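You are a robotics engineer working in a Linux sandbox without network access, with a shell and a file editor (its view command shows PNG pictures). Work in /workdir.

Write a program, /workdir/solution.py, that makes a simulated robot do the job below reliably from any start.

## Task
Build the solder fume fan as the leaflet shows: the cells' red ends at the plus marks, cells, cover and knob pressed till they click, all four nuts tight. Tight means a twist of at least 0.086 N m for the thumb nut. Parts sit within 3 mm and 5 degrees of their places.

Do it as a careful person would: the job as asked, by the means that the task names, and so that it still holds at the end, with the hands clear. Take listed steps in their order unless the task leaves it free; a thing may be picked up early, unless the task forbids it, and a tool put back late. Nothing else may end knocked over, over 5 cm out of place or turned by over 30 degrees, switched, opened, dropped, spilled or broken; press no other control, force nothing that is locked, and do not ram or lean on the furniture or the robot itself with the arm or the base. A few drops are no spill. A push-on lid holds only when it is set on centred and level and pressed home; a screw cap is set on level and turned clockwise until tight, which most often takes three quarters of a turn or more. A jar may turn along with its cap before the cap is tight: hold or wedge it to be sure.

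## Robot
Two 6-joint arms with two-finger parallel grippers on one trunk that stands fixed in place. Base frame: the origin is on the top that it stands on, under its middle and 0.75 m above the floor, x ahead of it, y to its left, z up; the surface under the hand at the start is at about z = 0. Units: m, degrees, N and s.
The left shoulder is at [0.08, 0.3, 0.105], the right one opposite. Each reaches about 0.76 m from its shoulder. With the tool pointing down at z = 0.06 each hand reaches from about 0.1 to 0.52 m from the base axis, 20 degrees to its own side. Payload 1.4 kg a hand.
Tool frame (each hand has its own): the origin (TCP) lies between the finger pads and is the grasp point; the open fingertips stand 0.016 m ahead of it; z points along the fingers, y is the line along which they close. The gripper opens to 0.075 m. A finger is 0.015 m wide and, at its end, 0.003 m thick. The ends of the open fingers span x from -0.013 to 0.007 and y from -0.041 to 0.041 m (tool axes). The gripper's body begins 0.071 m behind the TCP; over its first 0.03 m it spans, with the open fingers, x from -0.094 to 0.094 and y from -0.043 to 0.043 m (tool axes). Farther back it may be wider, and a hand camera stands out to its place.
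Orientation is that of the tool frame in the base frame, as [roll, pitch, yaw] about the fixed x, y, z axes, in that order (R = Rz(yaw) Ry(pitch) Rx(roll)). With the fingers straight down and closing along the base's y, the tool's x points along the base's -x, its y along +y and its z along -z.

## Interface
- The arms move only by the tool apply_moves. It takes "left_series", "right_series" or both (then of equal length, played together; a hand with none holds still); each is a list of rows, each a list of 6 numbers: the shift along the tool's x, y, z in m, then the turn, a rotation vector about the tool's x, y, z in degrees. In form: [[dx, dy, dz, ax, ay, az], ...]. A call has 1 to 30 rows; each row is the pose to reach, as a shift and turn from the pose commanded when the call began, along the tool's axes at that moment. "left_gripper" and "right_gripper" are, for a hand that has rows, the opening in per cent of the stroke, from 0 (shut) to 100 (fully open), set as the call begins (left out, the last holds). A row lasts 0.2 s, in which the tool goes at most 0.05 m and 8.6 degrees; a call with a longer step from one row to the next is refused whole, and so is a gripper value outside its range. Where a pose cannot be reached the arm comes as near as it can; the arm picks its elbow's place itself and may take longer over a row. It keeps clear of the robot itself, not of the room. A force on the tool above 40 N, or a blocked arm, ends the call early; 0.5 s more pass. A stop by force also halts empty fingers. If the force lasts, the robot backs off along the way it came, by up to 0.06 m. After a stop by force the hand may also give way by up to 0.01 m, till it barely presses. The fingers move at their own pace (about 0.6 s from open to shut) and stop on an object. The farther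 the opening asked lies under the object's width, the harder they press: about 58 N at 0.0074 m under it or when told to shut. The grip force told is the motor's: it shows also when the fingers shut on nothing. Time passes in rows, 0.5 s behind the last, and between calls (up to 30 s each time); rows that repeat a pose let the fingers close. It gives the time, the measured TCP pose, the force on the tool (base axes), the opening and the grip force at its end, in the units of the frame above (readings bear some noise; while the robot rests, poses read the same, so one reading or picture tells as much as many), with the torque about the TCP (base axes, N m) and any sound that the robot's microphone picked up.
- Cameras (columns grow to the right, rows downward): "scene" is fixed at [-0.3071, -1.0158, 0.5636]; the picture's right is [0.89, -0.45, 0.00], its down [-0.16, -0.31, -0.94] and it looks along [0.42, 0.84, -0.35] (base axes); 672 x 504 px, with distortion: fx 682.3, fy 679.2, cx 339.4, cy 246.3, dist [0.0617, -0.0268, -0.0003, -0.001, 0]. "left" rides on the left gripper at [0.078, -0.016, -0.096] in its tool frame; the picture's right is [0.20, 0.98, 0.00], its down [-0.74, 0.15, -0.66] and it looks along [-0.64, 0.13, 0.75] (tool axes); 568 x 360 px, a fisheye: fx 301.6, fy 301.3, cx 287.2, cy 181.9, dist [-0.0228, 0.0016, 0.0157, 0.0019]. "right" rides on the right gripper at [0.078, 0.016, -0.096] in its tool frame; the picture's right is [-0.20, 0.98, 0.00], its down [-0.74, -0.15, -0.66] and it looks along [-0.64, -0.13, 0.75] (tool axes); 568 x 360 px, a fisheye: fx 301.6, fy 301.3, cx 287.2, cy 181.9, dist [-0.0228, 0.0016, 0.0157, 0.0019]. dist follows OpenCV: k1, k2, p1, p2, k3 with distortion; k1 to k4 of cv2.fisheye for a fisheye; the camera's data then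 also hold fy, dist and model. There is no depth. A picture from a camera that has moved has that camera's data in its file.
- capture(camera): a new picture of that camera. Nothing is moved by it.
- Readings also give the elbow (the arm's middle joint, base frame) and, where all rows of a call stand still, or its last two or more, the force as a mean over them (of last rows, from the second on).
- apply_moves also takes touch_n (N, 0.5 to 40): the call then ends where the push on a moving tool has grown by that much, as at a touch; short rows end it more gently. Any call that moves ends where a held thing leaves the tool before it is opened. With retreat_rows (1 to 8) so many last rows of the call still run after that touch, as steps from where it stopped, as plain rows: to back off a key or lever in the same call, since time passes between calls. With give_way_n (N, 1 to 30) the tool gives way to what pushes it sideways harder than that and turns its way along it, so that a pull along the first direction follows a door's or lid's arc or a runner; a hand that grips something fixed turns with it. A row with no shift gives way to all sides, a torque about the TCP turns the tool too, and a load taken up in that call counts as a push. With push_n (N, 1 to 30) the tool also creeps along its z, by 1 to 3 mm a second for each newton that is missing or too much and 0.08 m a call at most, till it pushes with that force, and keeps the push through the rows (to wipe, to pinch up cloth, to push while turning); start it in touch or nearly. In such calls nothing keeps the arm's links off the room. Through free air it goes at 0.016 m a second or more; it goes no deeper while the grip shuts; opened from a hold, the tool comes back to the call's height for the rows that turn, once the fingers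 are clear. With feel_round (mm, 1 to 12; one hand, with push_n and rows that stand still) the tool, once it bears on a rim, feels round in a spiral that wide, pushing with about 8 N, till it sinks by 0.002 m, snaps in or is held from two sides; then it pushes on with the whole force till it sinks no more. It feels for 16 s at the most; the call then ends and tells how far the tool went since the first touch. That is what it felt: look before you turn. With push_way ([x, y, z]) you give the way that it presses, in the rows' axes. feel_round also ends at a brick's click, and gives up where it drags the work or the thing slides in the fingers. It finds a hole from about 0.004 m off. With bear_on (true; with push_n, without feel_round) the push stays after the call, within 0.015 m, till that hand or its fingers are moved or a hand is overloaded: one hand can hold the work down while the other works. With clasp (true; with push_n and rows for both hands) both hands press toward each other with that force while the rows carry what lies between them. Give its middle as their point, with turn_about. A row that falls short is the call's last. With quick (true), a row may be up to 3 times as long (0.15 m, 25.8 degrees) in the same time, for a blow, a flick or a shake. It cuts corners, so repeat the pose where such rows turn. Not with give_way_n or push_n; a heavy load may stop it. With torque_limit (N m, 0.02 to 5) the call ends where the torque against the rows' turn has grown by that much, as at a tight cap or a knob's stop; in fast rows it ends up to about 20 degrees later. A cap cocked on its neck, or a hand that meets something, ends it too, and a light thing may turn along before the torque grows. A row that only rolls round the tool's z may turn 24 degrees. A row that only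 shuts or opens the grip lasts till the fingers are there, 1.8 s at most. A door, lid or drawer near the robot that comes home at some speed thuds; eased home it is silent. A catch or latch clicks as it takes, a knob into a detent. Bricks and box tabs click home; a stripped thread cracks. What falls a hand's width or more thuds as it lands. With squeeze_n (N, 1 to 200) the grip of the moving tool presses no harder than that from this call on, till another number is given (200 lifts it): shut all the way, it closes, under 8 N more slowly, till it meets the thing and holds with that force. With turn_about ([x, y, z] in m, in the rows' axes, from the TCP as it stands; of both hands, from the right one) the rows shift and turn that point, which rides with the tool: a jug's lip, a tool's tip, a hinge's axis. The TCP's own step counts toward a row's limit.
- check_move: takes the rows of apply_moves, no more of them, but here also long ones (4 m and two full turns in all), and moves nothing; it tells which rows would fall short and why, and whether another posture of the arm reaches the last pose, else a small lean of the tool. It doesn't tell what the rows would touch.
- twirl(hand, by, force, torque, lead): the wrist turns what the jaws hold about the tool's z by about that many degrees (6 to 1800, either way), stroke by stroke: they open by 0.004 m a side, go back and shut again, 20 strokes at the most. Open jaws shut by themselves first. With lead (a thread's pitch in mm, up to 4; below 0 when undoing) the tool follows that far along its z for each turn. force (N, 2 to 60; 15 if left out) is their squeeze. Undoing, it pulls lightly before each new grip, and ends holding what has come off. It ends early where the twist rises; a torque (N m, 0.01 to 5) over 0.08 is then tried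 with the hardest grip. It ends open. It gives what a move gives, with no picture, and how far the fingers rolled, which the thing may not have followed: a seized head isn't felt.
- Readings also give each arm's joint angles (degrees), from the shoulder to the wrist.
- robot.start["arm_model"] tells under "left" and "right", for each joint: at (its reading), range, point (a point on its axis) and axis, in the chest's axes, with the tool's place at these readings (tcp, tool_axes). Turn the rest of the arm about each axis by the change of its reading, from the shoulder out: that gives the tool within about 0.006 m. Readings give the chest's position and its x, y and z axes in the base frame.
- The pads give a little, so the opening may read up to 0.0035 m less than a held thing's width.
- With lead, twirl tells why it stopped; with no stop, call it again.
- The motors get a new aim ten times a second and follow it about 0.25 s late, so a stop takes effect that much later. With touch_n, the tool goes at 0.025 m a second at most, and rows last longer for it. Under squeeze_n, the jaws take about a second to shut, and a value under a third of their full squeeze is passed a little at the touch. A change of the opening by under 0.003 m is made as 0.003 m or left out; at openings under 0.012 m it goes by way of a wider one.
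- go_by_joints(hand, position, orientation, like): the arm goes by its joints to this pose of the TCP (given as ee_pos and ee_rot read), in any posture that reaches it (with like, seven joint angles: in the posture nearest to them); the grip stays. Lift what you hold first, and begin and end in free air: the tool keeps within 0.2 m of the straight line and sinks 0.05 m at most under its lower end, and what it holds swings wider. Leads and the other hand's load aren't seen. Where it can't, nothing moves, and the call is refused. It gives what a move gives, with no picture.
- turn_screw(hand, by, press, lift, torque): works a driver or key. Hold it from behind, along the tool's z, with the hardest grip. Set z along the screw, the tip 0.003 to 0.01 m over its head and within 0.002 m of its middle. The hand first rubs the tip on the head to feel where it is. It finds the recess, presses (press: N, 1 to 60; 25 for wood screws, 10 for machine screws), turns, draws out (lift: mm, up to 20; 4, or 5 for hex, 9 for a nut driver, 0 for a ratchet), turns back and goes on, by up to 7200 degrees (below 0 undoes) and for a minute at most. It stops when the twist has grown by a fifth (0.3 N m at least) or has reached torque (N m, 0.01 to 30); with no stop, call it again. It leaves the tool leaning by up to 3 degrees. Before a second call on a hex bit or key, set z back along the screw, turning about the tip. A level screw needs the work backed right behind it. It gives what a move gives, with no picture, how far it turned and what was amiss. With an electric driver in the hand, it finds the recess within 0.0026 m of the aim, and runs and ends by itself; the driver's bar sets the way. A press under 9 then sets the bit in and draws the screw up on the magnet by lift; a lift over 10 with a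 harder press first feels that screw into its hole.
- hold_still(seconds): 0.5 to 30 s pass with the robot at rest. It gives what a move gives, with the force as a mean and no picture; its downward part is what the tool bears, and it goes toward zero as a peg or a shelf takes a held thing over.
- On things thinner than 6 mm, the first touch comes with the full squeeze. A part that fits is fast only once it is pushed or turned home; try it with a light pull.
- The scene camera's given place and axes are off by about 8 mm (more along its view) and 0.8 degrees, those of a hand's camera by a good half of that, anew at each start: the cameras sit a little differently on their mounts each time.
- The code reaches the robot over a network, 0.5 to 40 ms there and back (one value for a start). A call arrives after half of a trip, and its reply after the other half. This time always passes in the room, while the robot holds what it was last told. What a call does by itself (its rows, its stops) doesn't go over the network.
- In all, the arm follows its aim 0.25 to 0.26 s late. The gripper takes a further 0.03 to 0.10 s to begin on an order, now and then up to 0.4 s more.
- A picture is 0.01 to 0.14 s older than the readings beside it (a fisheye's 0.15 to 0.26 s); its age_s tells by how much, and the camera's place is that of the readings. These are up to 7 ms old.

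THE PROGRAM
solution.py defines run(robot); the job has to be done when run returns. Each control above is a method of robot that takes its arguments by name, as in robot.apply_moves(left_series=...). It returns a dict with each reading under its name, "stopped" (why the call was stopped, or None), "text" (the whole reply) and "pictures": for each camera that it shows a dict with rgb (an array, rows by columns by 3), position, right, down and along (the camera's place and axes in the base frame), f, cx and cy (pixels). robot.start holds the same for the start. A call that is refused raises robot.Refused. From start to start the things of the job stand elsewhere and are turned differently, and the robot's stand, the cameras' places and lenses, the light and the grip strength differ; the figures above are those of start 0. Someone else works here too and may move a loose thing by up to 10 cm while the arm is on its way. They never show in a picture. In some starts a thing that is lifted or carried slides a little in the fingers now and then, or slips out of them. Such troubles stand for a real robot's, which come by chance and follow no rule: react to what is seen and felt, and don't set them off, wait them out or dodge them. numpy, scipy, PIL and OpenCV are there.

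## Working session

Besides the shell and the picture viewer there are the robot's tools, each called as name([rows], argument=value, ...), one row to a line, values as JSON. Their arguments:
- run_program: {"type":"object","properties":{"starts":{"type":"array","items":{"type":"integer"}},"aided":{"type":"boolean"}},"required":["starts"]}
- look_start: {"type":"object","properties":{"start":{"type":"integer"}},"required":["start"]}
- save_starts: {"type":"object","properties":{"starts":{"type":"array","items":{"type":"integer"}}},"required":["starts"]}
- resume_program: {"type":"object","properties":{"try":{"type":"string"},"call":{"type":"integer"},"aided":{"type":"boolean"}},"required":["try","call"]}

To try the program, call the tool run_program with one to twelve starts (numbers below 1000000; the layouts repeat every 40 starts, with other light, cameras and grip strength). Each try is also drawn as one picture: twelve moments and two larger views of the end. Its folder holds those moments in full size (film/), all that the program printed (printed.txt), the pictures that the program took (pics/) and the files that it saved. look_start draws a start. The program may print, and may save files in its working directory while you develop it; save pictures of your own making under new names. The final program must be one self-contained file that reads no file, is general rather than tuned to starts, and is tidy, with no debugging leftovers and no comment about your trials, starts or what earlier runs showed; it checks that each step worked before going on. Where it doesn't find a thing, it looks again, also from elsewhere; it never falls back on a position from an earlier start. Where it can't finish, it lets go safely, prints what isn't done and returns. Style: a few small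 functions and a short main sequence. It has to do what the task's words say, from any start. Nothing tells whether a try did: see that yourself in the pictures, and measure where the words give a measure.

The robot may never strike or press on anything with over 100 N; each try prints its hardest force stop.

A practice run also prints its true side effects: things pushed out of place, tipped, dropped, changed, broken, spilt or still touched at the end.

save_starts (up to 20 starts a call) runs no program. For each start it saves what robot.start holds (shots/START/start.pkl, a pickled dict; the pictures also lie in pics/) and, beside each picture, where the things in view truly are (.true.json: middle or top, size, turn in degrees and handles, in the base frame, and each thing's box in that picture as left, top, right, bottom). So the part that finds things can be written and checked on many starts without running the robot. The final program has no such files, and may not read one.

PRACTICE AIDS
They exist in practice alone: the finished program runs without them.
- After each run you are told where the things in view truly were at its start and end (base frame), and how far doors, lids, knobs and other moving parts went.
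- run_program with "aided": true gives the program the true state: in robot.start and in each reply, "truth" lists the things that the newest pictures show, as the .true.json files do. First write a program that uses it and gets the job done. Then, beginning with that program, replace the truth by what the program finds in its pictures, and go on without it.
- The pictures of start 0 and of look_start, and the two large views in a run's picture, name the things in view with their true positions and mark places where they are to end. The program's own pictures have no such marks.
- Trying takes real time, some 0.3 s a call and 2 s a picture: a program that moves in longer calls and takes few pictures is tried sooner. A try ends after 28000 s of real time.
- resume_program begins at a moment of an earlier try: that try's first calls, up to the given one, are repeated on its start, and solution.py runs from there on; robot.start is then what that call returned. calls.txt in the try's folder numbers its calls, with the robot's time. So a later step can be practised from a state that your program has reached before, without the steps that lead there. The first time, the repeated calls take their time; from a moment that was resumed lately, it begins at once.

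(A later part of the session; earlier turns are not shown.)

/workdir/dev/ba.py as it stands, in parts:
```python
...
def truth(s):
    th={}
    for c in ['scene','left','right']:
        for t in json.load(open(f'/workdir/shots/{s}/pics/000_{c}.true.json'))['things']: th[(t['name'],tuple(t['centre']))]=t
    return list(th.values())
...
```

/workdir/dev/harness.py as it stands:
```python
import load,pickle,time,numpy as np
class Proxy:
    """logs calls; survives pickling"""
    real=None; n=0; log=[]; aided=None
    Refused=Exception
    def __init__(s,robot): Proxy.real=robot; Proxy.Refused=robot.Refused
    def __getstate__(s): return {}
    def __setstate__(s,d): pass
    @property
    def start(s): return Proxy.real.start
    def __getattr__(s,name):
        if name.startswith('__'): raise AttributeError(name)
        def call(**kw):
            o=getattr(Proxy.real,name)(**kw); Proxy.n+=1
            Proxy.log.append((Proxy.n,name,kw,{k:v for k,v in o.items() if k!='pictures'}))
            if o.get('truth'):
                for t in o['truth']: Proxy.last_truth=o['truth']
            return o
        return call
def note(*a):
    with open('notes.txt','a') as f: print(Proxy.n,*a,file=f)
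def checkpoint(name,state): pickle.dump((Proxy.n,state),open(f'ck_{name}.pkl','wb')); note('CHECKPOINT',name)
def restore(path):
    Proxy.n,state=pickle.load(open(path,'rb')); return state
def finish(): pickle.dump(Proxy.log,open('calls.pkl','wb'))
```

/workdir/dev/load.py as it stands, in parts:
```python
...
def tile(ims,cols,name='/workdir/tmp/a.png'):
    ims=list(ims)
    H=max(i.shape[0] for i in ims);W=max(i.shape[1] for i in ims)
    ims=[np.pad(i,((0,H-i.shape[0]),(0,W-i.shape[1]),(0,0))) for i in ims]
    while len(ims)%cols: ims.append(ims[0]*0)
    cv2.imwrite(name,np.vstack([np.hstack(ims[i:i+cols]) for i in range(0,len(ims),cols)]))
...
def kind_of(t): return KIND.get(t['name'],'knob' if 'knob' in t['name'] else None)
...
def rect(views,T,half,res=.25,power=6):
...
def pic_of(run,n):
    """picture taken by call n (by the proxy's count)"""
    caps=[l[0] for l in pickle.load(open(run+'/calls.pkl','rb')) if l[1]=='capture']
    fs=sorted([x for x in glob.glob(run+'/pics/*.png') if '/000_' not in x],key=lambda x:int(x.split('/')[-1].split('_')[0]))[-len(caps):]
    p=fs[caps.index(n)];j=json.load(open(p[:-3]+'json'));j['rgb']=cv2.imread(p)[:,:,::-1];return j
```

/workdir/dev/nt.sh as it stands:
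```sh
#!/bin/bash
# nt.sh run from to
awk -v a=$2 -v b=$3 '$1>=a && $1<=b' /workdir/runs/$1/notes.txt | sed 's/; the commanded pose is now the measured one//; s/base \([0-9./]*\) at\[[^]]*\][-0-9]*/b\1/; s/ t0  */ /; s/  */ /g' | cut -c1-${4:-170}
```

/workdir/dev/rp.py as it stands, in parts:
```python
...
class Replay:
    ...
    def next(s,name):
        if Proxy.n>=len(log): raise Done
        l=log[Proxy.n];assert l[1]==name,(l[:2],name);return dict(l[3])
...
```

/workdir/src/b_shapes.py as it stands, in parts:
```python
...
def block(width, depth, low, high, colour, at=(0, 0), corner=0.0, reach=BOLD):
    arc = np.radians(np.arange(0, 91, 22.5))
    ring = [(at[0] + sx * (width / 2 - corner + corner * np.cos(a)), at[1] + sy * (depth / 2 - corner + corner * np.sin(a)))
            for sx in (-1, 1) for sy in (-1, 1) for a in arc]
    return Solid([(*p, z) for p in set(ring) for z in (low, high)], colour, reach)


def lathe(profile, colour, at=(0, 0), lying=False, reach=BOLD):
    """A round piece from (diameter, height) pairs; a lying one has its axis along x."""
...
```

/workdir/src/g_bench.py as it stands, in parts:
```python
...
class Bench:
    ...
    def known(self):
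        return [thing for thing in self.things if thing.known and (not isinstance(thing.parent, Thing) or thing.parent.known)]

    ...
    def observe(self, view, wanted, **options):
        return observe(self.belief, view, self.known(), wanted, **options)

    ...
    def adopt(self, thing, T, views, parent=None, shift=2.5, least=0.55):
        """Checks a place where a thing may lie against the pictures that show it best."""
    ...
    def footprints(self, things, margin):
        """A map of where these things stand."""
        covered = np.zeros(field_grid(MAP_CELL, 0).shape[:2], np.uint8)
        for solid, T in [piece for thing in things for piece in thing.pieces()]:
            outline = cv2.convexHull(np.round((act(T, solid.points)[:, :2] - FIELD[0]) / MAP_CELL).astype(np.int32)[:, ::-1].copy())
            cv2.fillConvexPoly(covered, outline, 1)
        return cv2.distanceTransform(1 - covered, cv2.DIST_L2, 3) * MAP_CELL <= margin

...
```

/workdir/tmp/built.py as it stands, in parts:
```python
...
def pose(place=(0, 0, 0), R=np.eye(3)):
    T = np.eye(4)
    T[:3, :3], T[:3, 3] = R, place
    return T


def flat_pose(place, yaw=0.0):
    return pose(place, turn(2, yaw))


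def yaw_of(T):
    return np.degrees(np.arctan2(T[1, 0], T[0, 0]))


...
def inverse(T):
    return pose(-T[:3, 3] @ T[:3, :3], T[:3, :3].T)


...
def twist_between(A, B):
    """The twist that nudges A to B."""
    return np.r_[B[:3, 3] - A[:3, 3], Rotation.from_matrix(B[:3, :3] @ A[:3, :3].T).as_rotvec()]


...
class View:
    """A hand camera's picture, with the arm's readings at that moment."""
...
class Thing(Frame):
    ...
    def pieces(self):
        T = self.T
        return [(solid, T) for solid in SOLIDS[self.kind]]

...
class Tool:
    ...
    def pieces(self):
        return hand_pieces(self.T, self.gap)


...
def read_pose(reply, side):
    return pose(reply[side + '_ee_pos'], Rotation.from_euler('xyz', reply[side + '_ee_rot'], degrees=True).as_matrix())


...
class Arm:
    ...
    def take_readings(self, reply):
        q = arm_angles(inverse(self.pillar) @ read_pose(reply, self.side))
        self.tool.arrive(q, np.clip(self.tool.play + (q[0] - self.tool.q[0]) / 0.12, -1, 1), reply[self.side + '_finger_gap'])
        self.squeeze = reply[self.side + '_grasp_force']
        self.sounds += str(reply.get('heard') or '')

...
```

View /workdir/tmp/a.png

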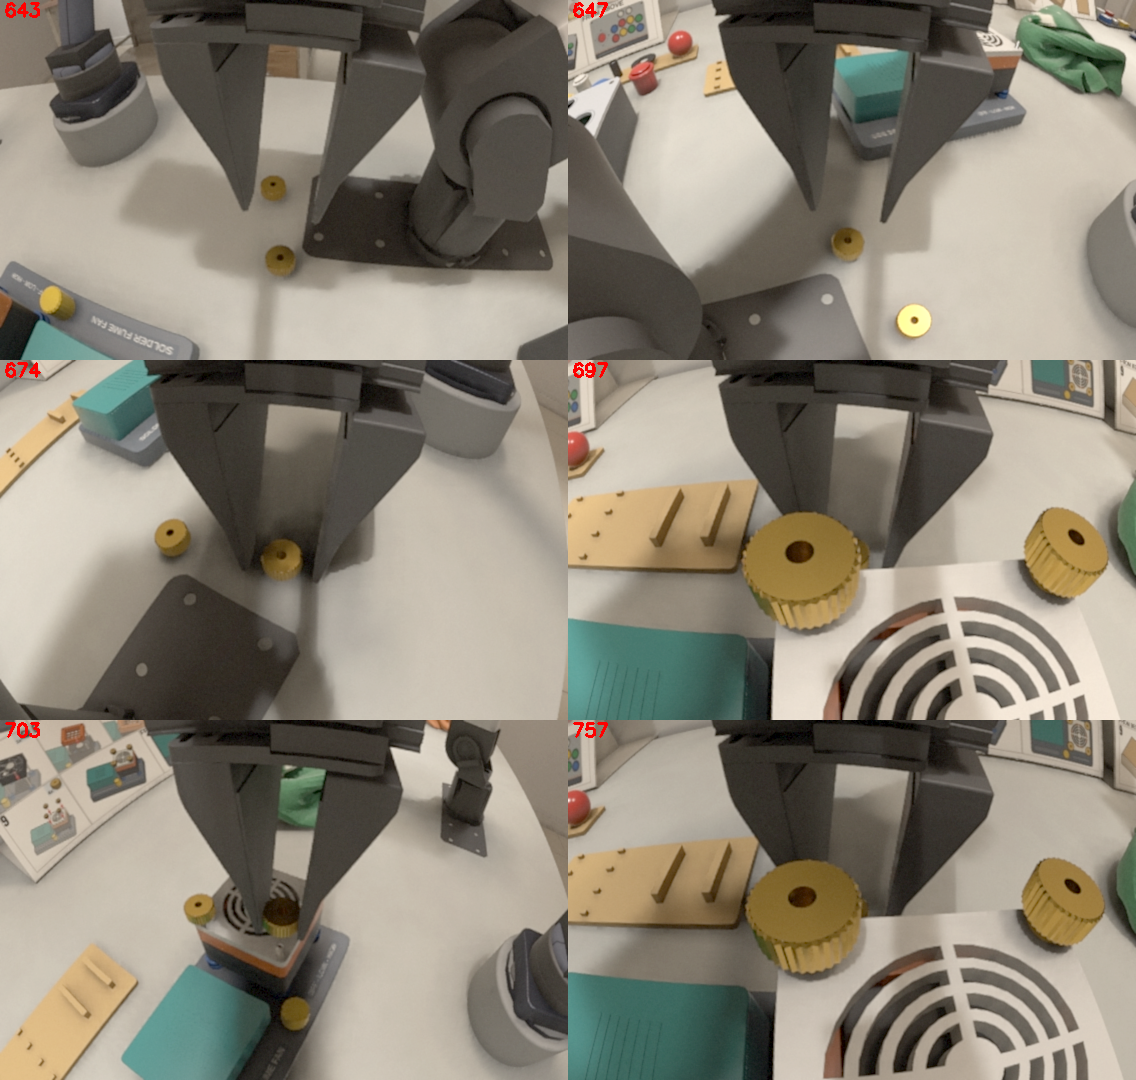

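```bash
cd /workdir/dev; cat > t_sync.py <<'E'
from load import *
r='/workdir/runs/'+sys.argv[1];log=pickle.load(open(r+'/calls.pkl','rb'));st=pickle.load(open(r+'/start.pkl','rb'))
for side in ('left','right'):
    A=read_pose(st,side);acc=[];n0=0
    def flush(n,why):
        global acc,n0
        if len(acc)>1: print(side,n0,n,len(acc),np.median(acc,0),'sd',np.std(acc,0)[:3].round(1),why[:110])
        elif why: print(side,n0,n,len(acc),why[:110])
        acc=[];n0=n
    for n,name,kw,rep in log:
        if name!='apply_moves' or side+'_series' not in kw: continue
        row=np.array(kw[side+'_series'][-1]);A=A@pose(row[:3],Rotation.from_rotvec(row[3:],degrees=True).as_matrix())
        ended=rep['stopped'] or next((k for k in rep if 'reach' in k),None);M=read_pose(rep,side)
        if ended: flush(n,ended+str(rep.get(ended,'')));A=M
        elif M[2,3]>.1 : acc.append(twist_between(A,M)*[1e3,1e3,1e3,57.3,57.3,57.3])
    flush(n,'')
E
python t_sync.py 029_start10; python t_sync.py 029_start4;python t_sync.py 029_start7
```

```text
left 0 291 65 [-0.16  0.14  0.05  0.02  0.06 -0.01] sd [3.4 4.5 4.6] stopped in row 3 (left hand): the held thing left the tool; the commanded pose is now the measured one
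left 291 311 4 [-0.13 -0.51 -1.25 -0.02 -0.04 -0.01] sd [0.6 0.6 1.1] stopped in row 4 (left hand): the held thing left the tool; the commanded pose is now the measured one
left 311 416 18 [-0.01 -0.39  0.32 -0.11  0.01 -0.12] sd [0.7 0.6 1. ] stopped in row 5 (left hand): the arm was blocked; the commanded pose is now the measured one
left 416 418 0 stopped in row 5 (left hand): the arm was blocked; the commanded pose is now the measured one
left 418 525 46 [ 0.1  -0.2   0.16  0.11 -0.13 -0.03] sd [0.6 0.6 1.4] stopped in row 23 (left hand): the torque grew by the amount asked; the commanded pose is now the measured one
left 525 612 39 [-0.13 -0.04  0.28 -0.07 -0.06  0.75] sd [1.  0.7 1.3] stopped in row 16 (left hand): the torque grew by the amount asked; the commanded pose is now the measured one
left 612 618 2 [-0.67 -0.14 -1.33  0.09  0.15  0.23] sd [0.2 0.1 0.9] stopped in row 4 (left hand): the force on the tool passed its limit at 44 N (the readings are from after the 
left 618 626 1 left hand out of reach, approached as far as the arm canrow 2 (row 2: the arm would meet the robot's body; sho
left 626 630 1 stopped in row 3 (left hand): the force on the tool passed its limit at 51 N (the readings are from after the 
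left 630 640 6 [-0.76 -3.75 -3.78 -0.89 -0.14  0.35] sd [0.7 1.1 1.2] left hand out of reach, approached as far as the arm canrow 29 (row 29: the arm would meet the robot's body; s
left 640 644 1 stopped in row 4 (left hand): the force on the tool passed its limit at 40 N (the readings are from after the 
left 644 652 4 [-1.79  1.4  -2.34  0.34  0.87 -0.2 ] sd [0.4 0.4 0.7] left hand out of reach, approached as far as the arm canrow 6 (row 6: the arm would meet the robot's body; sho
left 652 657 0 left hand out of reach, approached as far as the arm canrow 3 (row 3: the arm would meet the robot's body; sho
left 657 661 1 stopped in row 4 (left hand): the force on the tool passed its limit at 41 N (the readings are from after the 
left 661 773 20 [-0.03 -2.23 -3.79 -0.35 -0.11 -0.04] sd [2.7 2.9 1.4] 
right 0 336 31 [-0.08 -0.29 -0.25  0.04  0.03  0.03] sd [1.  1.1 3.7] stopped in row 3 (right hand): the held thing left the tool; the commanded pose is now the measured one
right 336 773 7 [ 0.18 -0.1  -0.72 -0.14  0.08 -0.1 ] sd [0.7 0.5 1.2] 
left 0 537 42 [-0.13  0.42  0.13 -0.04  0.04 -0.02] sd [0.9 0.8 1.5] stopped in row 18 (left hand): the torque grew by the amount asked; the commanded pose is now the measured one
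left 537 607 8 [-0.81 -0.39  0.33 -0.18 -0.    0.39] sd [1.2 0.9 2.3] stopped in row 17 (left hand): the torque grew by the amount asked; the commanded pose is now the measured one
left 607 724 3 [-0.48 -0.54  0.24 -0.08  0.1   0.2 ] sd [0.8 0.8 0.7] 
right 0 155 13 [-0.27 -0.24 -0.16 -0.   -0.04  0.05] sd [1. 1. 1.] stopped in row 3 (right hand): the held thing left the tool; the commanded pose is now the measured one
right 155 470 21 [-0.29 -0.47  0.16 -0.04  0.08 -0.07] sd [0.8 0.6 1. ] stopped in row 18 (right hand): the torque grew by the amount asked; the commanded pose is now the measured on
right 470 684 9 [-1.29 -1.79 -0.8  -0.09  0.28  0.82] sd [2.  1.2 1.2] stopped in row 11 (right hand): the torque grew by the amount asked; the commanded pose is now the measured on
right 684 693 3 [ 0.78 -0.37 -0.07 -0.13  0.06  0.3 ] sd [0.4 0.  1. ] stopped in row 3 (right hand): the torque grew by the amount asked; the commanded pose is now the measured one
right 693 702 3 [-0.71 -0.16 -2.07  0.03  0.42  0.5 ] sd [0.3 0.2 1.6] stopped in row 3 (right hand): the torque grew by the amount asked; the commanded pose is now the measured one
right 702 711 3 [ 0.04 -0.23 -0.52 -0.24  0.3   0.12] sd [0.3 0.4 1.2] stopped in row 3 (right hand): the torque grew by the amount asked; the commanded pose is now the measured one
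right 711 720 3 [-0.36  0.37 -2.13 -0.01  0.2   0.3 ] sd [0.3 0.7 1.1] stopped in row 3 (right hand): the torque grew by the amount asked; the commanded pose is now the measured one
right 720 724 3 [ 0.12 -0.29 -0.74  0.11 -0.03  0.2 ] sd [1.2 0.1 0.3] 
left 0 178 15 [-0.44  0.56 -1.15  0.03  0.09  0.01] sd [1.4 1.  1.8] stopped in row 3 (left hand): the held thing left the tool; the commanded pose is now the measured one
left 178 772 23 [ 0.31  1.12 -1.1   0.05  0.01 -0.  ] sd [1.4 1.4 1.8] stopped in row 13 (left hand): the torque grew by the amount asked; the commanded pose is now the measured one
left 772 776 0 stopped in row 3 (left hand): the torque grew by the amount asked; the commanded pose is now the measured one
left 776 780 0 stopped in row 3 (left hand): the torque grew by the amount asked; the commanded pose is now the measured one
left 780 784 0 stopped in row 2 (left hand): the torque grew by the amount asked; the commanded pose is now the measured one
left 784 788 0 stopped in row 3 (left hand): the torque grew by the amount asked; the commanded pose is now the measured one
left 788 792 0 stopped in row 3 (left hand): the torque grew by the amount asked; the commanded pose is now the measured one
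left 792 796 0 stopped in row 3 (left hand): the torque grew by the amount asked; the commanded pose is now the measured one
left 796 800 0 stopped in row 3 (left hand): the torque grew by the amount asked; the commanded pose is now the measured one
left 800 804 0 stopped in row 3 (left hand): the torque grew by the amount asked; the commanded pose is now the measured one
left 804 808 0 stopped in row 3 (left hand): the torque grew by the amount asked; the commanded pose is now the measured one
left 808 1008 46 [-1.59  0.22 -0.8   0.03  0.02  0.45] sd [1.4 1.4 1.7] left hand out of reach, approached as far as the arm canrow 7 (row 7: the arm would meet the robot's body; sho
left 1008 1009 0 left hand out of reach, approached as far as the arm canrow 13 (row 13: the arm would meet the robot's body; s
left 1009 1010 0 left hand out of reach, approached as far as the arm canrow 12 (row 12: the arm would meet the robot's body; s
left 1010 1039 11 [-0.86  2.2  -0.75 -0.13  0.45 -0.32] sd [1.5 1.7 1.7] left hand out of reach, approached as far as the arm canrow 16 (row 16: the arm would meet the robot's body; s
left 1039 1040 0 left hand out of reach, approached as far as the arm canrow 29 (row 29: the arm would meet the robot's body; s
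left 1040 1095 13 [ 1.87  1.22 -0.1   0.23  0.18  0.15] sd [1.  0.9 1.2] left hand out of reach, approached as far as the arm canrow 20 (row 20: the arm would meet the robot's body; s
left 1095 1097 1 left hand out of reach, approached as far as the arm canrow 7 (row 7: the arm would meet the robot's body; sho
left 1097 1099 1 left hand out of reach, approached as far as the arm canrow 3 (row 3: the arm would meet the robot's body; sho
left 1099 1115 6 [-1.57  2.35  0.24  0.09  0.1   0.45] sd [1.  1.7 1.2] left hand out of reach, approached as far as the arm canrow 11 (row 11: the arm would meet the robot's body; s
left 1115 1116 0 left hand out of reach, approached as far as the arm canrow 15 (row 15: the arm would meet the robot's body; s
left 1116 1117 0 left hand out of reach, approached as far as the arm canrow 15 (row 15: the arm would meet the robot's body; s
left 1117 1128 4 [-6.74 -9.28 -7.72 -0.47  2.49 -3.63] sd [6.1 8.6 3.6] left hand out of reach, approached as far as the arm canrow 9 (row 9: the arm would meet the robot's body; sho
left 1128 1129 0 left hand out of reach, approached as far as the arm canrow 15 (row 15: the arm would meet the robot's body; s
left 1129 1130 0 left hand out of reach, approached as far as the arm canrow 15 (row 15: the arm would meet the robot's body; s
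left 1130 1162 14 [-2.52  0.74 -0.48 -0.02  0.36 -0.43] sd [2.1 1.7 1.6] left hand out of reach, approached as far as the arm canrow 17 (row 17: the arm would meet the robot's body; s
left 1162 1164 1 left hand out of reach, approached as far as the arm canrow 2 (row 2: the arm would meet the robot's body; sho
left 1164 1166 1 left hand out of reach, approached as far as the arm canrow 4 (row 4: the arm would meet the robot's body; sho
left 1166 1181 5 [-1.81  2.18 -2.47  0.47  0.21  0.44] sd [0.5 1.2 0.7] left hand out of reach, approached as far as the arm canrow 9 (row 9: the arm would meet the robot's body; sho
left 1181 1182 0 left hand out of reach, approached as far as the arm canrow 16 (row 16: the arm would meet the robot's body; s
left 1182 1183 0 left hand out of reach, approached as far as the arm canrow 17 (row 17: the arm would meet the robot's body; s
left 1183 1188 2 [-10.22  -9.47  -7.42   0.92   2.06  -3.77] sd [1.3 0.2 0.5] left hand out of reach, approached as far as the arm canrow 10 (row 10: the arm would meet the robot's body; s
left 1188 1189 0 left hand out of reach, approached as far as the arm canrow 14 (row 14: the arm would meet the robot's body; s
left 1189 1190 0 left hand out of reach, approached as far as the arm canrow 15 (row 15: the arm would meet the robot's body; s
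left 1190 1243 19 [-0.62 -0.11 -2.66 -0.05  0.42 -0.68] sd [1.5 1.3 2.1] 
right 0 692 48 [ 0.89  0.47 -2.97 -0.02 -0.07 -0.01] sd [1.1 0.9 2. ] stopped in row 17 (right hand): the torque grew by the amount asked; the commanded pose is now the measured on
right 692 989 53 [ 1.26  0.42 -1.37 -0.18 -0.27  0.56] sd [1.6 1.4 4.5] right hand out of reach, approached as far as the arm canrow 21 (row 21: the arm would meet the robot's body; 
right 989 991 1 right hand out of reach, approached as far as the arm canrow 16 (row 16: the arm would meet the robot's body; 
right 991 993 1 right hand out of reach, approached as far as the arm canrow 16 (row 16: the arm would meet the robot's body; 
right 993 1243 68 [-3.18 -2.4   4.7  -1.15  0.15  0.11] sd [1.2 1.1 2.5] 
```

```bash
cd /workdir/dev; cat t_stock.py; cat > sv.py <<'E'
"""survey views of a traced run"""
import load,harness
from load import *
def survey_of(run,b):
    run='/workdir/runs/'+run;log=pickle.load(open(run+'/calls.pkl','rb'));views=[];truth={}
    caps=[l[0] for l in log if l[1]=='capture'];fs=sorted([x for x in glob.glob(run+'/pics/*.png') if '/000_' not in x],key=lambda x:int(x.split('/')[-1].split('_')[0]))[-len(caps):]
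    for n,name,kw,rep in log[:60]:
        if len(views)==16: break
        for t in rep.get('truth') or []: truth.setdefault((t['name'],tuple(t['centre'][:2])),t)
        if name=='apply_moves': b.arms['right_series' in kw].take_readings(rep)
        else:
            p=fs[caps.index(n)];j=json.load(open(p[:-3]+'json'));j['rgb']=np.ascontiguousarray(cv2.imread(p)[:,:,::-1]);views.append(View(j,b.arms[kw['camera']=='right'].tool))
    return views,list(truth.values())
E
cat > t_plate.py <<'E'
from sv import *
SOLIDS['plate']=[block(72,200,0,2,'black',corner=6),lathe([(62,2),(62,170)],'black',reach=VAGUE)]
ims=[]
for run in sys.argv[1:]:
    n,b,steps=pickle.load(open('/workdir/runs/%s/ck_0.pkl'%run,'rb'));views,truth=survey_of(run,b)
    tb=[t for t in truth if kind_of(t)=='base'][0];W=flat_pose((*tb['centre'][:2],0),tb['yaw'])@inverse(b.base.T)
    for v in views: b.observe(v,b.known(),widest=4)
    out=[]
    for arm in b.arms:
        p=Thing(b.belief,'plate');b.things.append(p);T0=inverse(W)@pose((.06,.3*arm.sign,0))
        ims.append(rect([v for v in views],flat_pose(T0[:3,3],yaw_of(T0)),130,.7))
        ok=b.adopt(p,flat_pose(T0[:3,3]*(1,1,0),yaw_of(T0)),views,shift=8,least=.4)
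        out.append('%s %s mine %s %.1f true %s %.1f foot(true) %s'%(arm.side,ok,(p.T[:2,3]*1e3).round(),yaw_of(p.T),((W@p.T)[:2,3]*1e3).round(),yaw_of(W@p.T),((W@arm.tool.foot.T)[:3,3]*1e3).round()))
    print(run,'W',(W[:2,3]*1e3).round(),'%.1f'%yaw_of(W),'trunk(true)',((W@b.trunk.T)[:2,3]*1e3).round(),*out,sep=' | ')
tile(ims,4)
E
python t_plate.py 029_start10 029_start11 029_start4 029_start7
```

```text
from load import *
paths=[p for p in sorted(glob.glob('/workdir/runs/*/survey.pkl')) if not sys.argv[1:] or any(a in p for a in sys.argv[1:])]
def one(path):
    b=Bench(FakeRobot);arms={a.side:a for a in b.arms};views,tr=load_survey(path,arms);t0=time.time()
    try: b.take_stock(views)
    except Setback as e: return f'{path} {e}'
    pr=[];un=[];off=b.base.T-[true_pose(x) for x in tr if kind_of(x)=='base'][0]
    for t in b.things:
        ts=[true_pose(x) for x in tr if kind_of(x)==t.kind]
        if not t.known: un.append('MISSING '+t.kind);continue
        d=[np.linalg.norm((t.T-x-off)[:2,3]) for x in ts]
        if d and min(d)<.03: pr.append((t,ts[np.argmin(d)]))
        elif t.kind!='knob': un.append(f'?{t.kind}{t.T[:2,3]}')
    P=np.array([t.T[:2,3] for t,_ in pr]);Q=np.array([x[:2,3] for _,x in pr]);p=(P-P.mean(0))@[1,1j];q=(Q-Q.mean(0))@[1,1j];r=np.vdot(p,q);r/=abs(r);e=abs(p*r-q)*1e3
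    sy=lambda t:SYMMETRY[t.kind] or 1e-9
    ye=[abs((yaw_of(t.T)+np.degrees(np.angle(r))-yaw_of(x)+sy(t)/2)%sy(t)-sy(t)/2) for t,x in pr];ze=[abs(t.T[2,3]-x[2,3])*1e3 for t,x in pr]
    pickle.dump((b,views),open(path.replace('survey','stock'),'wb'))
    return '%s %.0fs shift %s rot %.1f err med %.1f max %.1f(%s) yaw %.1f(%s) z %.1f(%s) fing %.2f %s'%(path[14:-11],time.time()-t0,(P-Q).mean(0)*1e3,np.degrees(np.angle(r)),np.median(e),e.max(),pr[e.argmax()][0].kind,max(ye),pr[np.argmax(ye)][0].kind,max(ze),pr[np.argmax(ze)][0].kind,min(np.median([v.scores[v.tool][0] for v in views if v.side==s]) for s in arms),un)
import multiprocessing as mp
cv2.setNumThreads(1)
with mp.Pool(2) as p:
    for r in p.imap(one,paths): print(r)
029_start10 | W | [11. -1.] | 0.1 | trunk(true) | [-0. -0.] | left True mine [ 47. 302.] -0.0 true [ 57. 301.] 0.1 foot(true) [ 93. 302. 107.] | right True mine [  47. -301.] -0.1 true [  59. -301.] 0.1 foot(true) [  58. -304.  109.]
029_start11 | W | [-1.  3.] | -0.3 | trunk(true) | [-1.  0.] | left True mine [ 59. 299.] 0.2 true [ 59. 302.] -0.2 foot(true) [ 68. 303. 102.] | right True mine [  61. -303.] 0.2 true [  58. -301.] -0.2 foot(true) [  52. -298.  110.]
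029_start4 | W | [-5.  1.] | -0.1 | trunk(true) | [-1. -0.] | left True mine [ 62. 300.] 0.1 true [ 58. 301.] -0.0 foot(true) [ 63. 303. 106.] | right True mine [  64. -303.] 0.3 true [  58. -302.] 0.2 foot(true) [  52. -302.  108.]
029_start7 | W | [-19.  -1.] | 0.5 | trunk(true) | [-1. -1.] | left True mine [ 77. 300.] -0.2 true [ 56. 300.] 0.3 foot(true) [ 36. 304. 111.] | right True mine [  76. -302.] -0.0 true [  60. -302.] 0.5 foot(true) [  52. -306.  110.]
```

View /workdir/tmp/a.png

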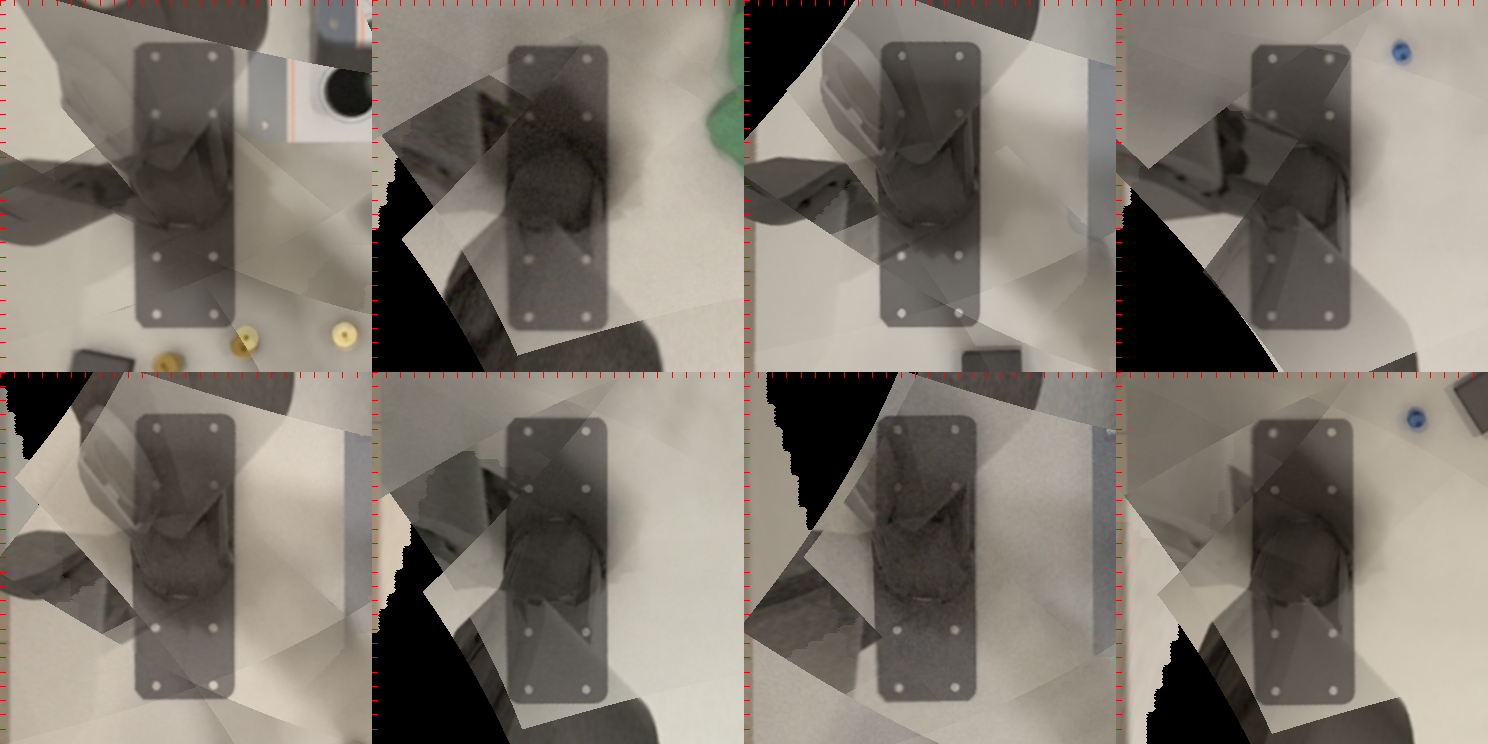

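```bash
cd /workdir/dev; python - <<'E'
from load import *
import collections
R=collections.defaultdict(list)
for s in range(40):
    tr={}
    for f in glob.glob(f'/workdir/shots/{s}/pics/*.true.json'):
        for t in json.load(open(f))['things']: tr[(t['name'],tuple(t['centre'][:2]))]=t
    for t in tr.values():
        if not kind_of(t): R[t['name']].append((s,*t['centre'],*t['size'],t['yaw']))
        elif t['centre'][0]<.12 and abs(t['centre'][1])>.15: print(s,t['name'],t['centre'])
for k,v in R.items():
    v=np.array(v,float);print('%-28s'%k,len(v),'x',v[:,1].min(),v[:,1].max(),'y',v[:,2].min(),v[:,2].max(),'size',np.median(v[:,4:7],0),'zmax',(v[:,3]+v[:,6]/2).max().round(3))
for k in R:
    if 'leaf' in k: print(k,[(s,x,y,yaw) for s,x,y,z,a,b,c,yaw in sorted(R[k],key=lambda r:r[1])[:12]])
E
ls /workdir/runs/029_start10 /workdir/runs/029_start10/film | head -40; python -c "
import cv2
a=cv2.imread('/workdir/shots/10/pics/000_scene.png');import glob
f=sorted(glob.glob('/workdir/runs/029_start10/film/*'));b=cv2.imread(f[-1]);print(b.shape);import numpy as np
cv2.imwrite('/workdir/tmp/a.png',np.hstack([a,cv2.resize(b,(int(b.shape[1]*504/b.shape[0]),504))]))"
```

```text
2 carbon filter [0.061, -0.164, 0.005]
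2 thumb nut [0.111, 0.169, 0.006]
10 carbon filter [0.003, 0.164, 0.005]
10 thumb nut [0.052, 0.176, 0.006]
10 thumb nut [0.104, 0.19, 0.006]
11 carbon filter [0.104, 0.165, 0.005]
13 rubber spacer [0.104, -0.158, 0.005]
16 rubber spacer [0.108, -0.162, 0.005]
16 thumb nut [0.107, 0.175, 0.006]
17 thumb nut [0.078, 0.154, 0.006]
21 rubber spacer [0.066, -0.16, 0.005]
22 thumb nut [0.079, 0.167, 0.006]
27 thumb nut [0.118, 0.187, 0.006]
31 rubber spacer [0.117, -0.23, 0.005]
36 thumb nut [0.097, 0.158, 0.006]
37 thumb nut [0.108, 0.22, 0.006]
lever sleeve                 1 x 0.422 0.422 y 0.304 0.304 size [0.01 0.01 0.03] zmax 0.03
blue arcade button           4 x 0.359 0.409 y 0.303 0.303 size [0.03 0.03 0.03] zmax 0.032
red arcade button            1 x 0.409 0.409 y 0.245 0.245 size [0.03 0.03 0.03] zmax 0.032
/workdir/runs/029_start10:
calls.pkl
calls.txt
ck_0.pkl
ck_1.pkl
ck_10.pkl
ck_11.pkl
ck_12.pkl
ck_13.pkl
ck_14.pkl
ck_2.pkl
ck_3.pkl
ck_4.pkl
ck_5.pkl
ck_6.pkl
ck_7.pkl
ck_8.pkl
ck_9.pkl
film
film.png
notes.txt
pics
printed.txt
solution.py
src.txt
start.pkl

/workdir/runs/029_start10/film:
00_0s.png
01_40s.png
02_107s.png
03_156s.png
04_218s.png
05_320s.png
06_493s.png
07_683s.png
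08_897s.png
09_1057s.png
10_1242s.png
11_1436s.png
(400, 640, 3)
```

View /workdir/tmp/a.png

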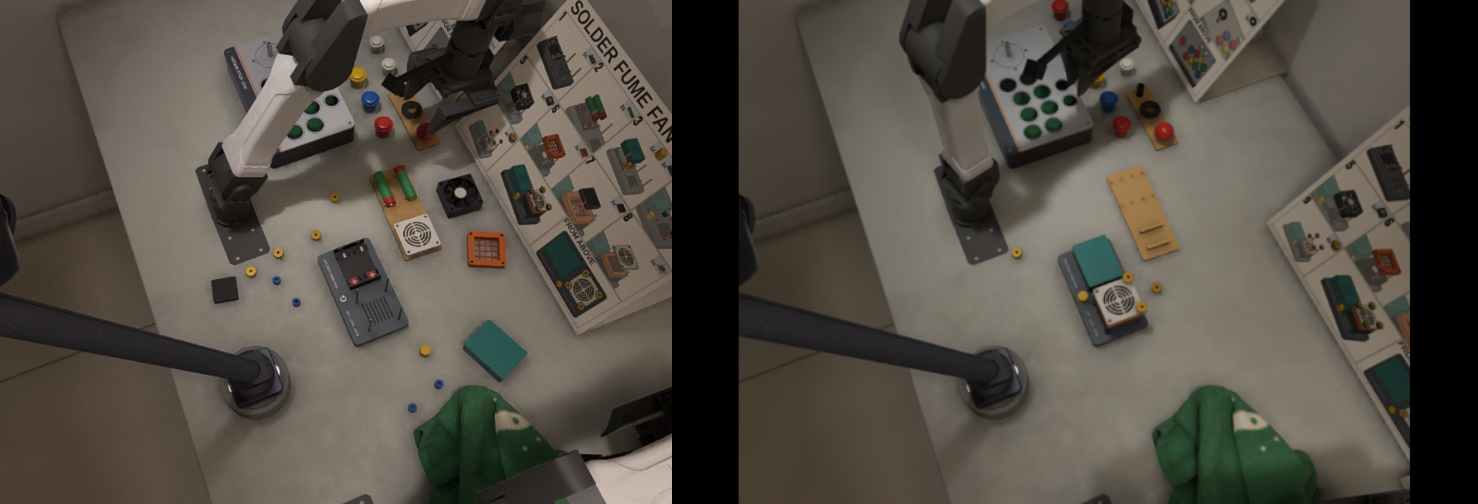

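```bash
cd /workdir/dev; cat > t_clut.py <<'E'
from load import *
import harness
ims=[]
for r in (1,4,6,7,8,9,10,11):
    n,b,steps=pickle.load(open('/workdir/runs/029_start%d/ck_0.pkl'%r,'rb'))
    c=b.clutter.astype(np.uint8);d=lambda n:cv2.getStructuringElement(cv2.MORPH_ELLIPSE,(n,n))
    big=cv2.morphologyEx(cv2.morphologyEx(c,cv2.MORPH_CLOSE,d(7)),cv2.MORPH_OPEN,d(29))
    im=np.dstack([c*120+big*130,c*120,b.footprints(b.known(),0)*255]).astype(np.uint8)[::-1,::-1]
    im=cv2.resize(im,None,fx=1.25,fy=1.25,interpolation=cv2.INTER_NEAREST)
    far=max(act(T,s.points)[:,0].max() for t in b.known() for s,T in t.pieces());y=int((FIELD[1,0]-far)/MAP_CELL*1.25);im[y]=(0,255,0)
    cv2.putText(im,'%d far %.3f'%(r,far),(4,280),0,.5,(255,255,255),1);ims.append(im)
tile(ims,4)
E
python t_clut.py
```

```text
(no output)
```

View /workdir/tmp/a.png

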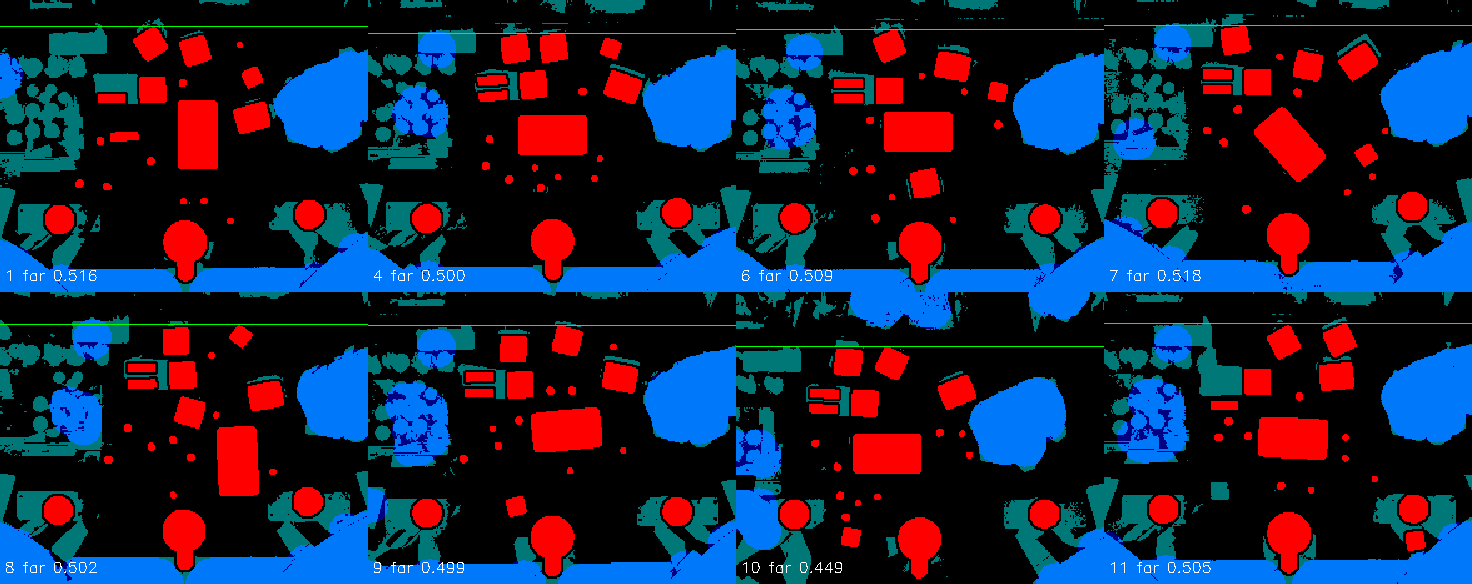

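```bash
cd /workdir; for r in 1 6 11; do grep -B7 -A3 "hold of the spacer" runs/029_start$r/notes.txt | cut -c1-150 | sed 's/; the commanded.*//'; echo ==; done; grep -h "grip 9.2" runs/029_*/notes.txt | awk '{print $6,$7}' | sort | uniq -c | tr '\n' ' '; dev/nt.sh 029_start10 92 136;  grep -B22 "spacer did not go in" runs/029_start11/notes.txt | cut -c1-170 | sed 's/base \([0-9./]*\) at\[[^]]*\][-0-9]*/b\1/' | tail -14
```

```text
198 t0   put_aside r f0.95 spacer 0.94/30 in[-1.4 -0.1 -1.0|0.0 -0.8 0.0]  
200 t339    grip 17.8 -> 17.7 0N
201 t341  choose right at[260.7  48.6   0. ]30 lean 0 head 75 ideal 5.0
204 t0   approach r f0.89 spacer 0.96/45 at[260.8  48.3   0. ]30  
206 t0   approach r f0.78 spacer 0.96/49 at[260.8  48.3   0. ]30  
208 t0   approach r f0.73 spacer 0.98/50 at[260.9  48.2   0.1]29  
210 t352    grip 9.2 -> 7.8 49N
210 t352 !! Setback: the fingers did not get hold of the spacer. @try_step,mount,pick
211 t354    grip 15.8 -> 16.0 0N
211 t354  choose right at[260.9  48.2   0.1]29 lean 0 head 74 ideal 5.0
214 t0   approach r f0.92 spacer 0.95/45 at[261.3  47.9   0.1]29  
216 t0   approach r f0.82 spacer 0.97/49 at[261.3  47.8   0.1]29  
218 t0   approach r f0.72 spacer 0.98/50 at[261.3  47.7   0.1]29  
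220 t0   approach r f0.73 spacer 0.98/50 at[261.3  47.8   0.1]28  lastmiss[-0.1 -1.4 -0.8|-0.0 0.0 -0.0]
222 t367    grip 9.2 -> 8.2 50N
222 t367 !! Setback: the fingers did not get hold of the spacer. @try_step,mount,pick
223 t369    grip 16.2 -> 16.0 0N
223 t369  choose right at[261.3  47.8   0.1]28 lean 0 head 73 ideal 5.0
226 t0   approach r f0.89 spacer 0.97/45 at[260.3  47.7   0.2]28  
==
209 t0   finish l f0.73 base 0.90/378 at[265.3   4.5   0.2]-91 spacer 0.72/38 on[ 17.  -17.1  16.3] y180 t0.5  
209 t0 STEP 7 spacer cpu 59 rss 297
209 t0  choose left at[398.9  -5.4   0. ]3 lean 10 head -57 ideal 0.8
212 t0   approach l f0.99 spacer 0.93/46 at[398.8  -5.3   0. ]3  
214 t0   approach l f0.99 spacer 0.89/48 at[398.6  -5.3   0. ]4  
216 t0   approach l f0.91 spacer 0.98/48 at[398.6  -5.3   0. ]4  
218 t364    grip 9.2 -> 8.3 46N
218 t364 !! Setback: the fingers did not get hold of the spacer. @try_step,mount,pick
219 t366    grip 16.3 -> 16.2 0N
219 t366  choose left at[398.6  -5.3   0. ]4 lean 10 head -56 ideal 0.8
222 t0   approach l f0.98 spacer 0.92/46 at[397.7  -5.    0. ]4  
==
==
      1 10.0 17N       3 10.4 11N       1 10.4 13N       1 10.4 22N       1 10.4 8N       2 10.4 9N       4 10.5 10N       4 10.5 9N       3 10.7 10N       2 10.7 12N       1 10.8 9N       2 10.9 10N       1 10.9 11N       1 10.9 9N       1 11.2 19N       1 7.8 49N       1 8.2 50N       1 8.3 46N       2 9.5 18N       1 9.5 19N       1 9.6 17N       1 9.7 17N       1 9.7 18N       1 9.7 21N       1 9.9 16N 93 approach l f0.88 cover 0.76/134 at[341.1 -88.2 -0. ]112 lastmiss[-0.5 1.3 -2.1|-0.0 0.0 0.1]
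94 t165 grip 0.0 -> 57.0 60N
96 pick l f0.87 cover 0.73/119 in[-1.1 0.1 0.1|-0.0 -0.1 -0.1] 
99 enter l f0.96 cover 0.00/0 in[-1.2 0.1 0.1|0.0 -0.1 -0.1] b0.00/0 LOST 
99 !! Setback: the base is not where it should be. @try_step,mount,enter,require
99 find base
102 inspect [193. 79. 0.] True
102 found base at[193.5 78.7 0.3]-90
102 aside cover
105 put_aside l f0.97 cover 0.77/119 in[-1.1 0.1 0.1|-0.0 -0.2 -0.1] 
107 t186 grip 63.0 -> 62.9 0N
108 t188 choose left at[315.4 6.7 0. ]120 lean 10 head -60 ideal 1.8
110 t191 grip 72.0 -> 71.8 0N
111 approach l f0.97 cover 0.80/129 at[315.4 7.1 -0. ]120 
113 approach l f0.99 cover 0.82/133 at[315.4 7.1 -0.1]120 
115 approach l f0.99 cover 0.81/134 at[315.5 7. -0.1]120 
116 t197 grip 0.0 -> 57.0 60N
118 pick l f0.96 cover 0.72/120 in[0.0 0.1 0.2|0.0 -0.1 -0.0] 
121 enter l f0.97 cover 0.00/0 in[-0.1 0.1 0.4|0.1 -0.0 -0.1] b0.56/215 
123 enter l f0.96 cover 0.57/120 in[-0.0 0.1 0.3|0.0 -0.1 -0.1] b0.71/253 
124 t208 move 13.0 h 14.9 [0.6, 0.6, 1.1] gap 57.0
125 t210 move -4.0 h 0.5 [0.4, -1.1, 3.5] gap 57.0
126 t211 bear 7 z 0.0 tilt 0.5 [-0.1, -0.8, 8.2] [0.13, 0.12, 0.04]
127 t212 bear 12 z -0.8 tilt 1.2 [-1.0, 0.0, 11.5] [-0.01, 0.05, 0.07]
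128 t214 heard None F [-0.2 -1. 15.9]
128 t214 bear 17 z -1.4 tilt 1.5 [-0.2, -1.0, 15.9] [0.11, 0.17, 0.06]
129 t215 heard snap F [-0.4 -2.5 17.2]
129 t215 bear 22 z -3.2 tilt 2.0 [-0.4, -2.5, 17.2] [0.19, -0.12, 0.13]
130 t218 move -5.2 h -0.6 [1.5, -2.0, 4.9] gap 57.0
131 t220 grip 63.0 -> 62.9 0N
133 finish l f0.99 b0.90/461 
133 STEP 3 knob cpu 49 rss 298
133 choose left at[243.9 -48.2 -0.2]2 lean 0 head -58 ideal 2.8
136 approach l f0.76 knob 0.00/0 at[243.8 -48.2 -0.2]2 LOST 
136 !! Setback: the knob is not where it should be. @try_step,mount,pick,approach,require
136 find knob
270 t468    move 50.0 h 54.8 [1.3, 2.4, 3.5] gap 9.7
272 t0   enter r f0.62 spacer 0.85/28 in[-2.2 0.2 2.2|-0.1 -3.2 0.0] b0.74/335  lastmiss[-0.1 0.1 -0.0|0.0 -0.0 -0.0]
273 t473    move 50.0 h 55.1 [0.6, 1.2, 2.6] gap 9.7
275 t0   enter r f0.61 spacer 0.91/28 in[-2.3 0.1 2.2|-0.3 -3.3 0.0] b0.75/327  lastmiss[-0.4 0.6 -0.0|0.0 -0.0 -0.0]
276 t478    move 50.0 h 54.9 [1.8, 1.8, 1.6] gap 9.7
278 t0   enter r f0.59 spacer 0.83/28 in[-2.3 0.1 2.2|-0.5 -3.2 0.0] b0.73/328  lastmiss[-0.8 -0.4 -0.0|-0.0 -0.0 -0.0]
279 t483    move 50.0 h 55.3 [0.3, 1.3, 2.8] gap 9.7
281 t0   enter r f0.64 spacer 0.87/28 in[-2.3 0.1 2.2|-0.7 -3.1 0.0] b0.76/330  lastmiss[-0.8 -0.5 -0.0|0.0 -0.0 -0.0]
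282 t488    move 50.0 h 55.1 [0.5, 1.5, 3.5] gap 9.7
284 t0   enter r f0.66 spacer 0.92/28 in[-2.2 0.0 2.3|-0.8 -2.9 0.0] b0.77/338  lastmiss[-0.2 -0.2 -0.0|0.0 0.0 -0.0]
285 t493    move 50.0 h 54.9 [1.0, 3.4, 2.6] gap 9.7
287 t0   enter r f0.63 spacer 0.94/28 in[-2.2 -0.0 2.3|-0.9 -2.8 -0.0] b0.73/335  lastmiss[1.0 -0.2 -0.0|0.0 -0.0 -0.0]
288 t498    move 50.0 h 55.1 [0.4, 0.9, 1.9] gap 9.7
288 t498 !! Setback: the spacer did not go in. @try_step,mount,enter
```

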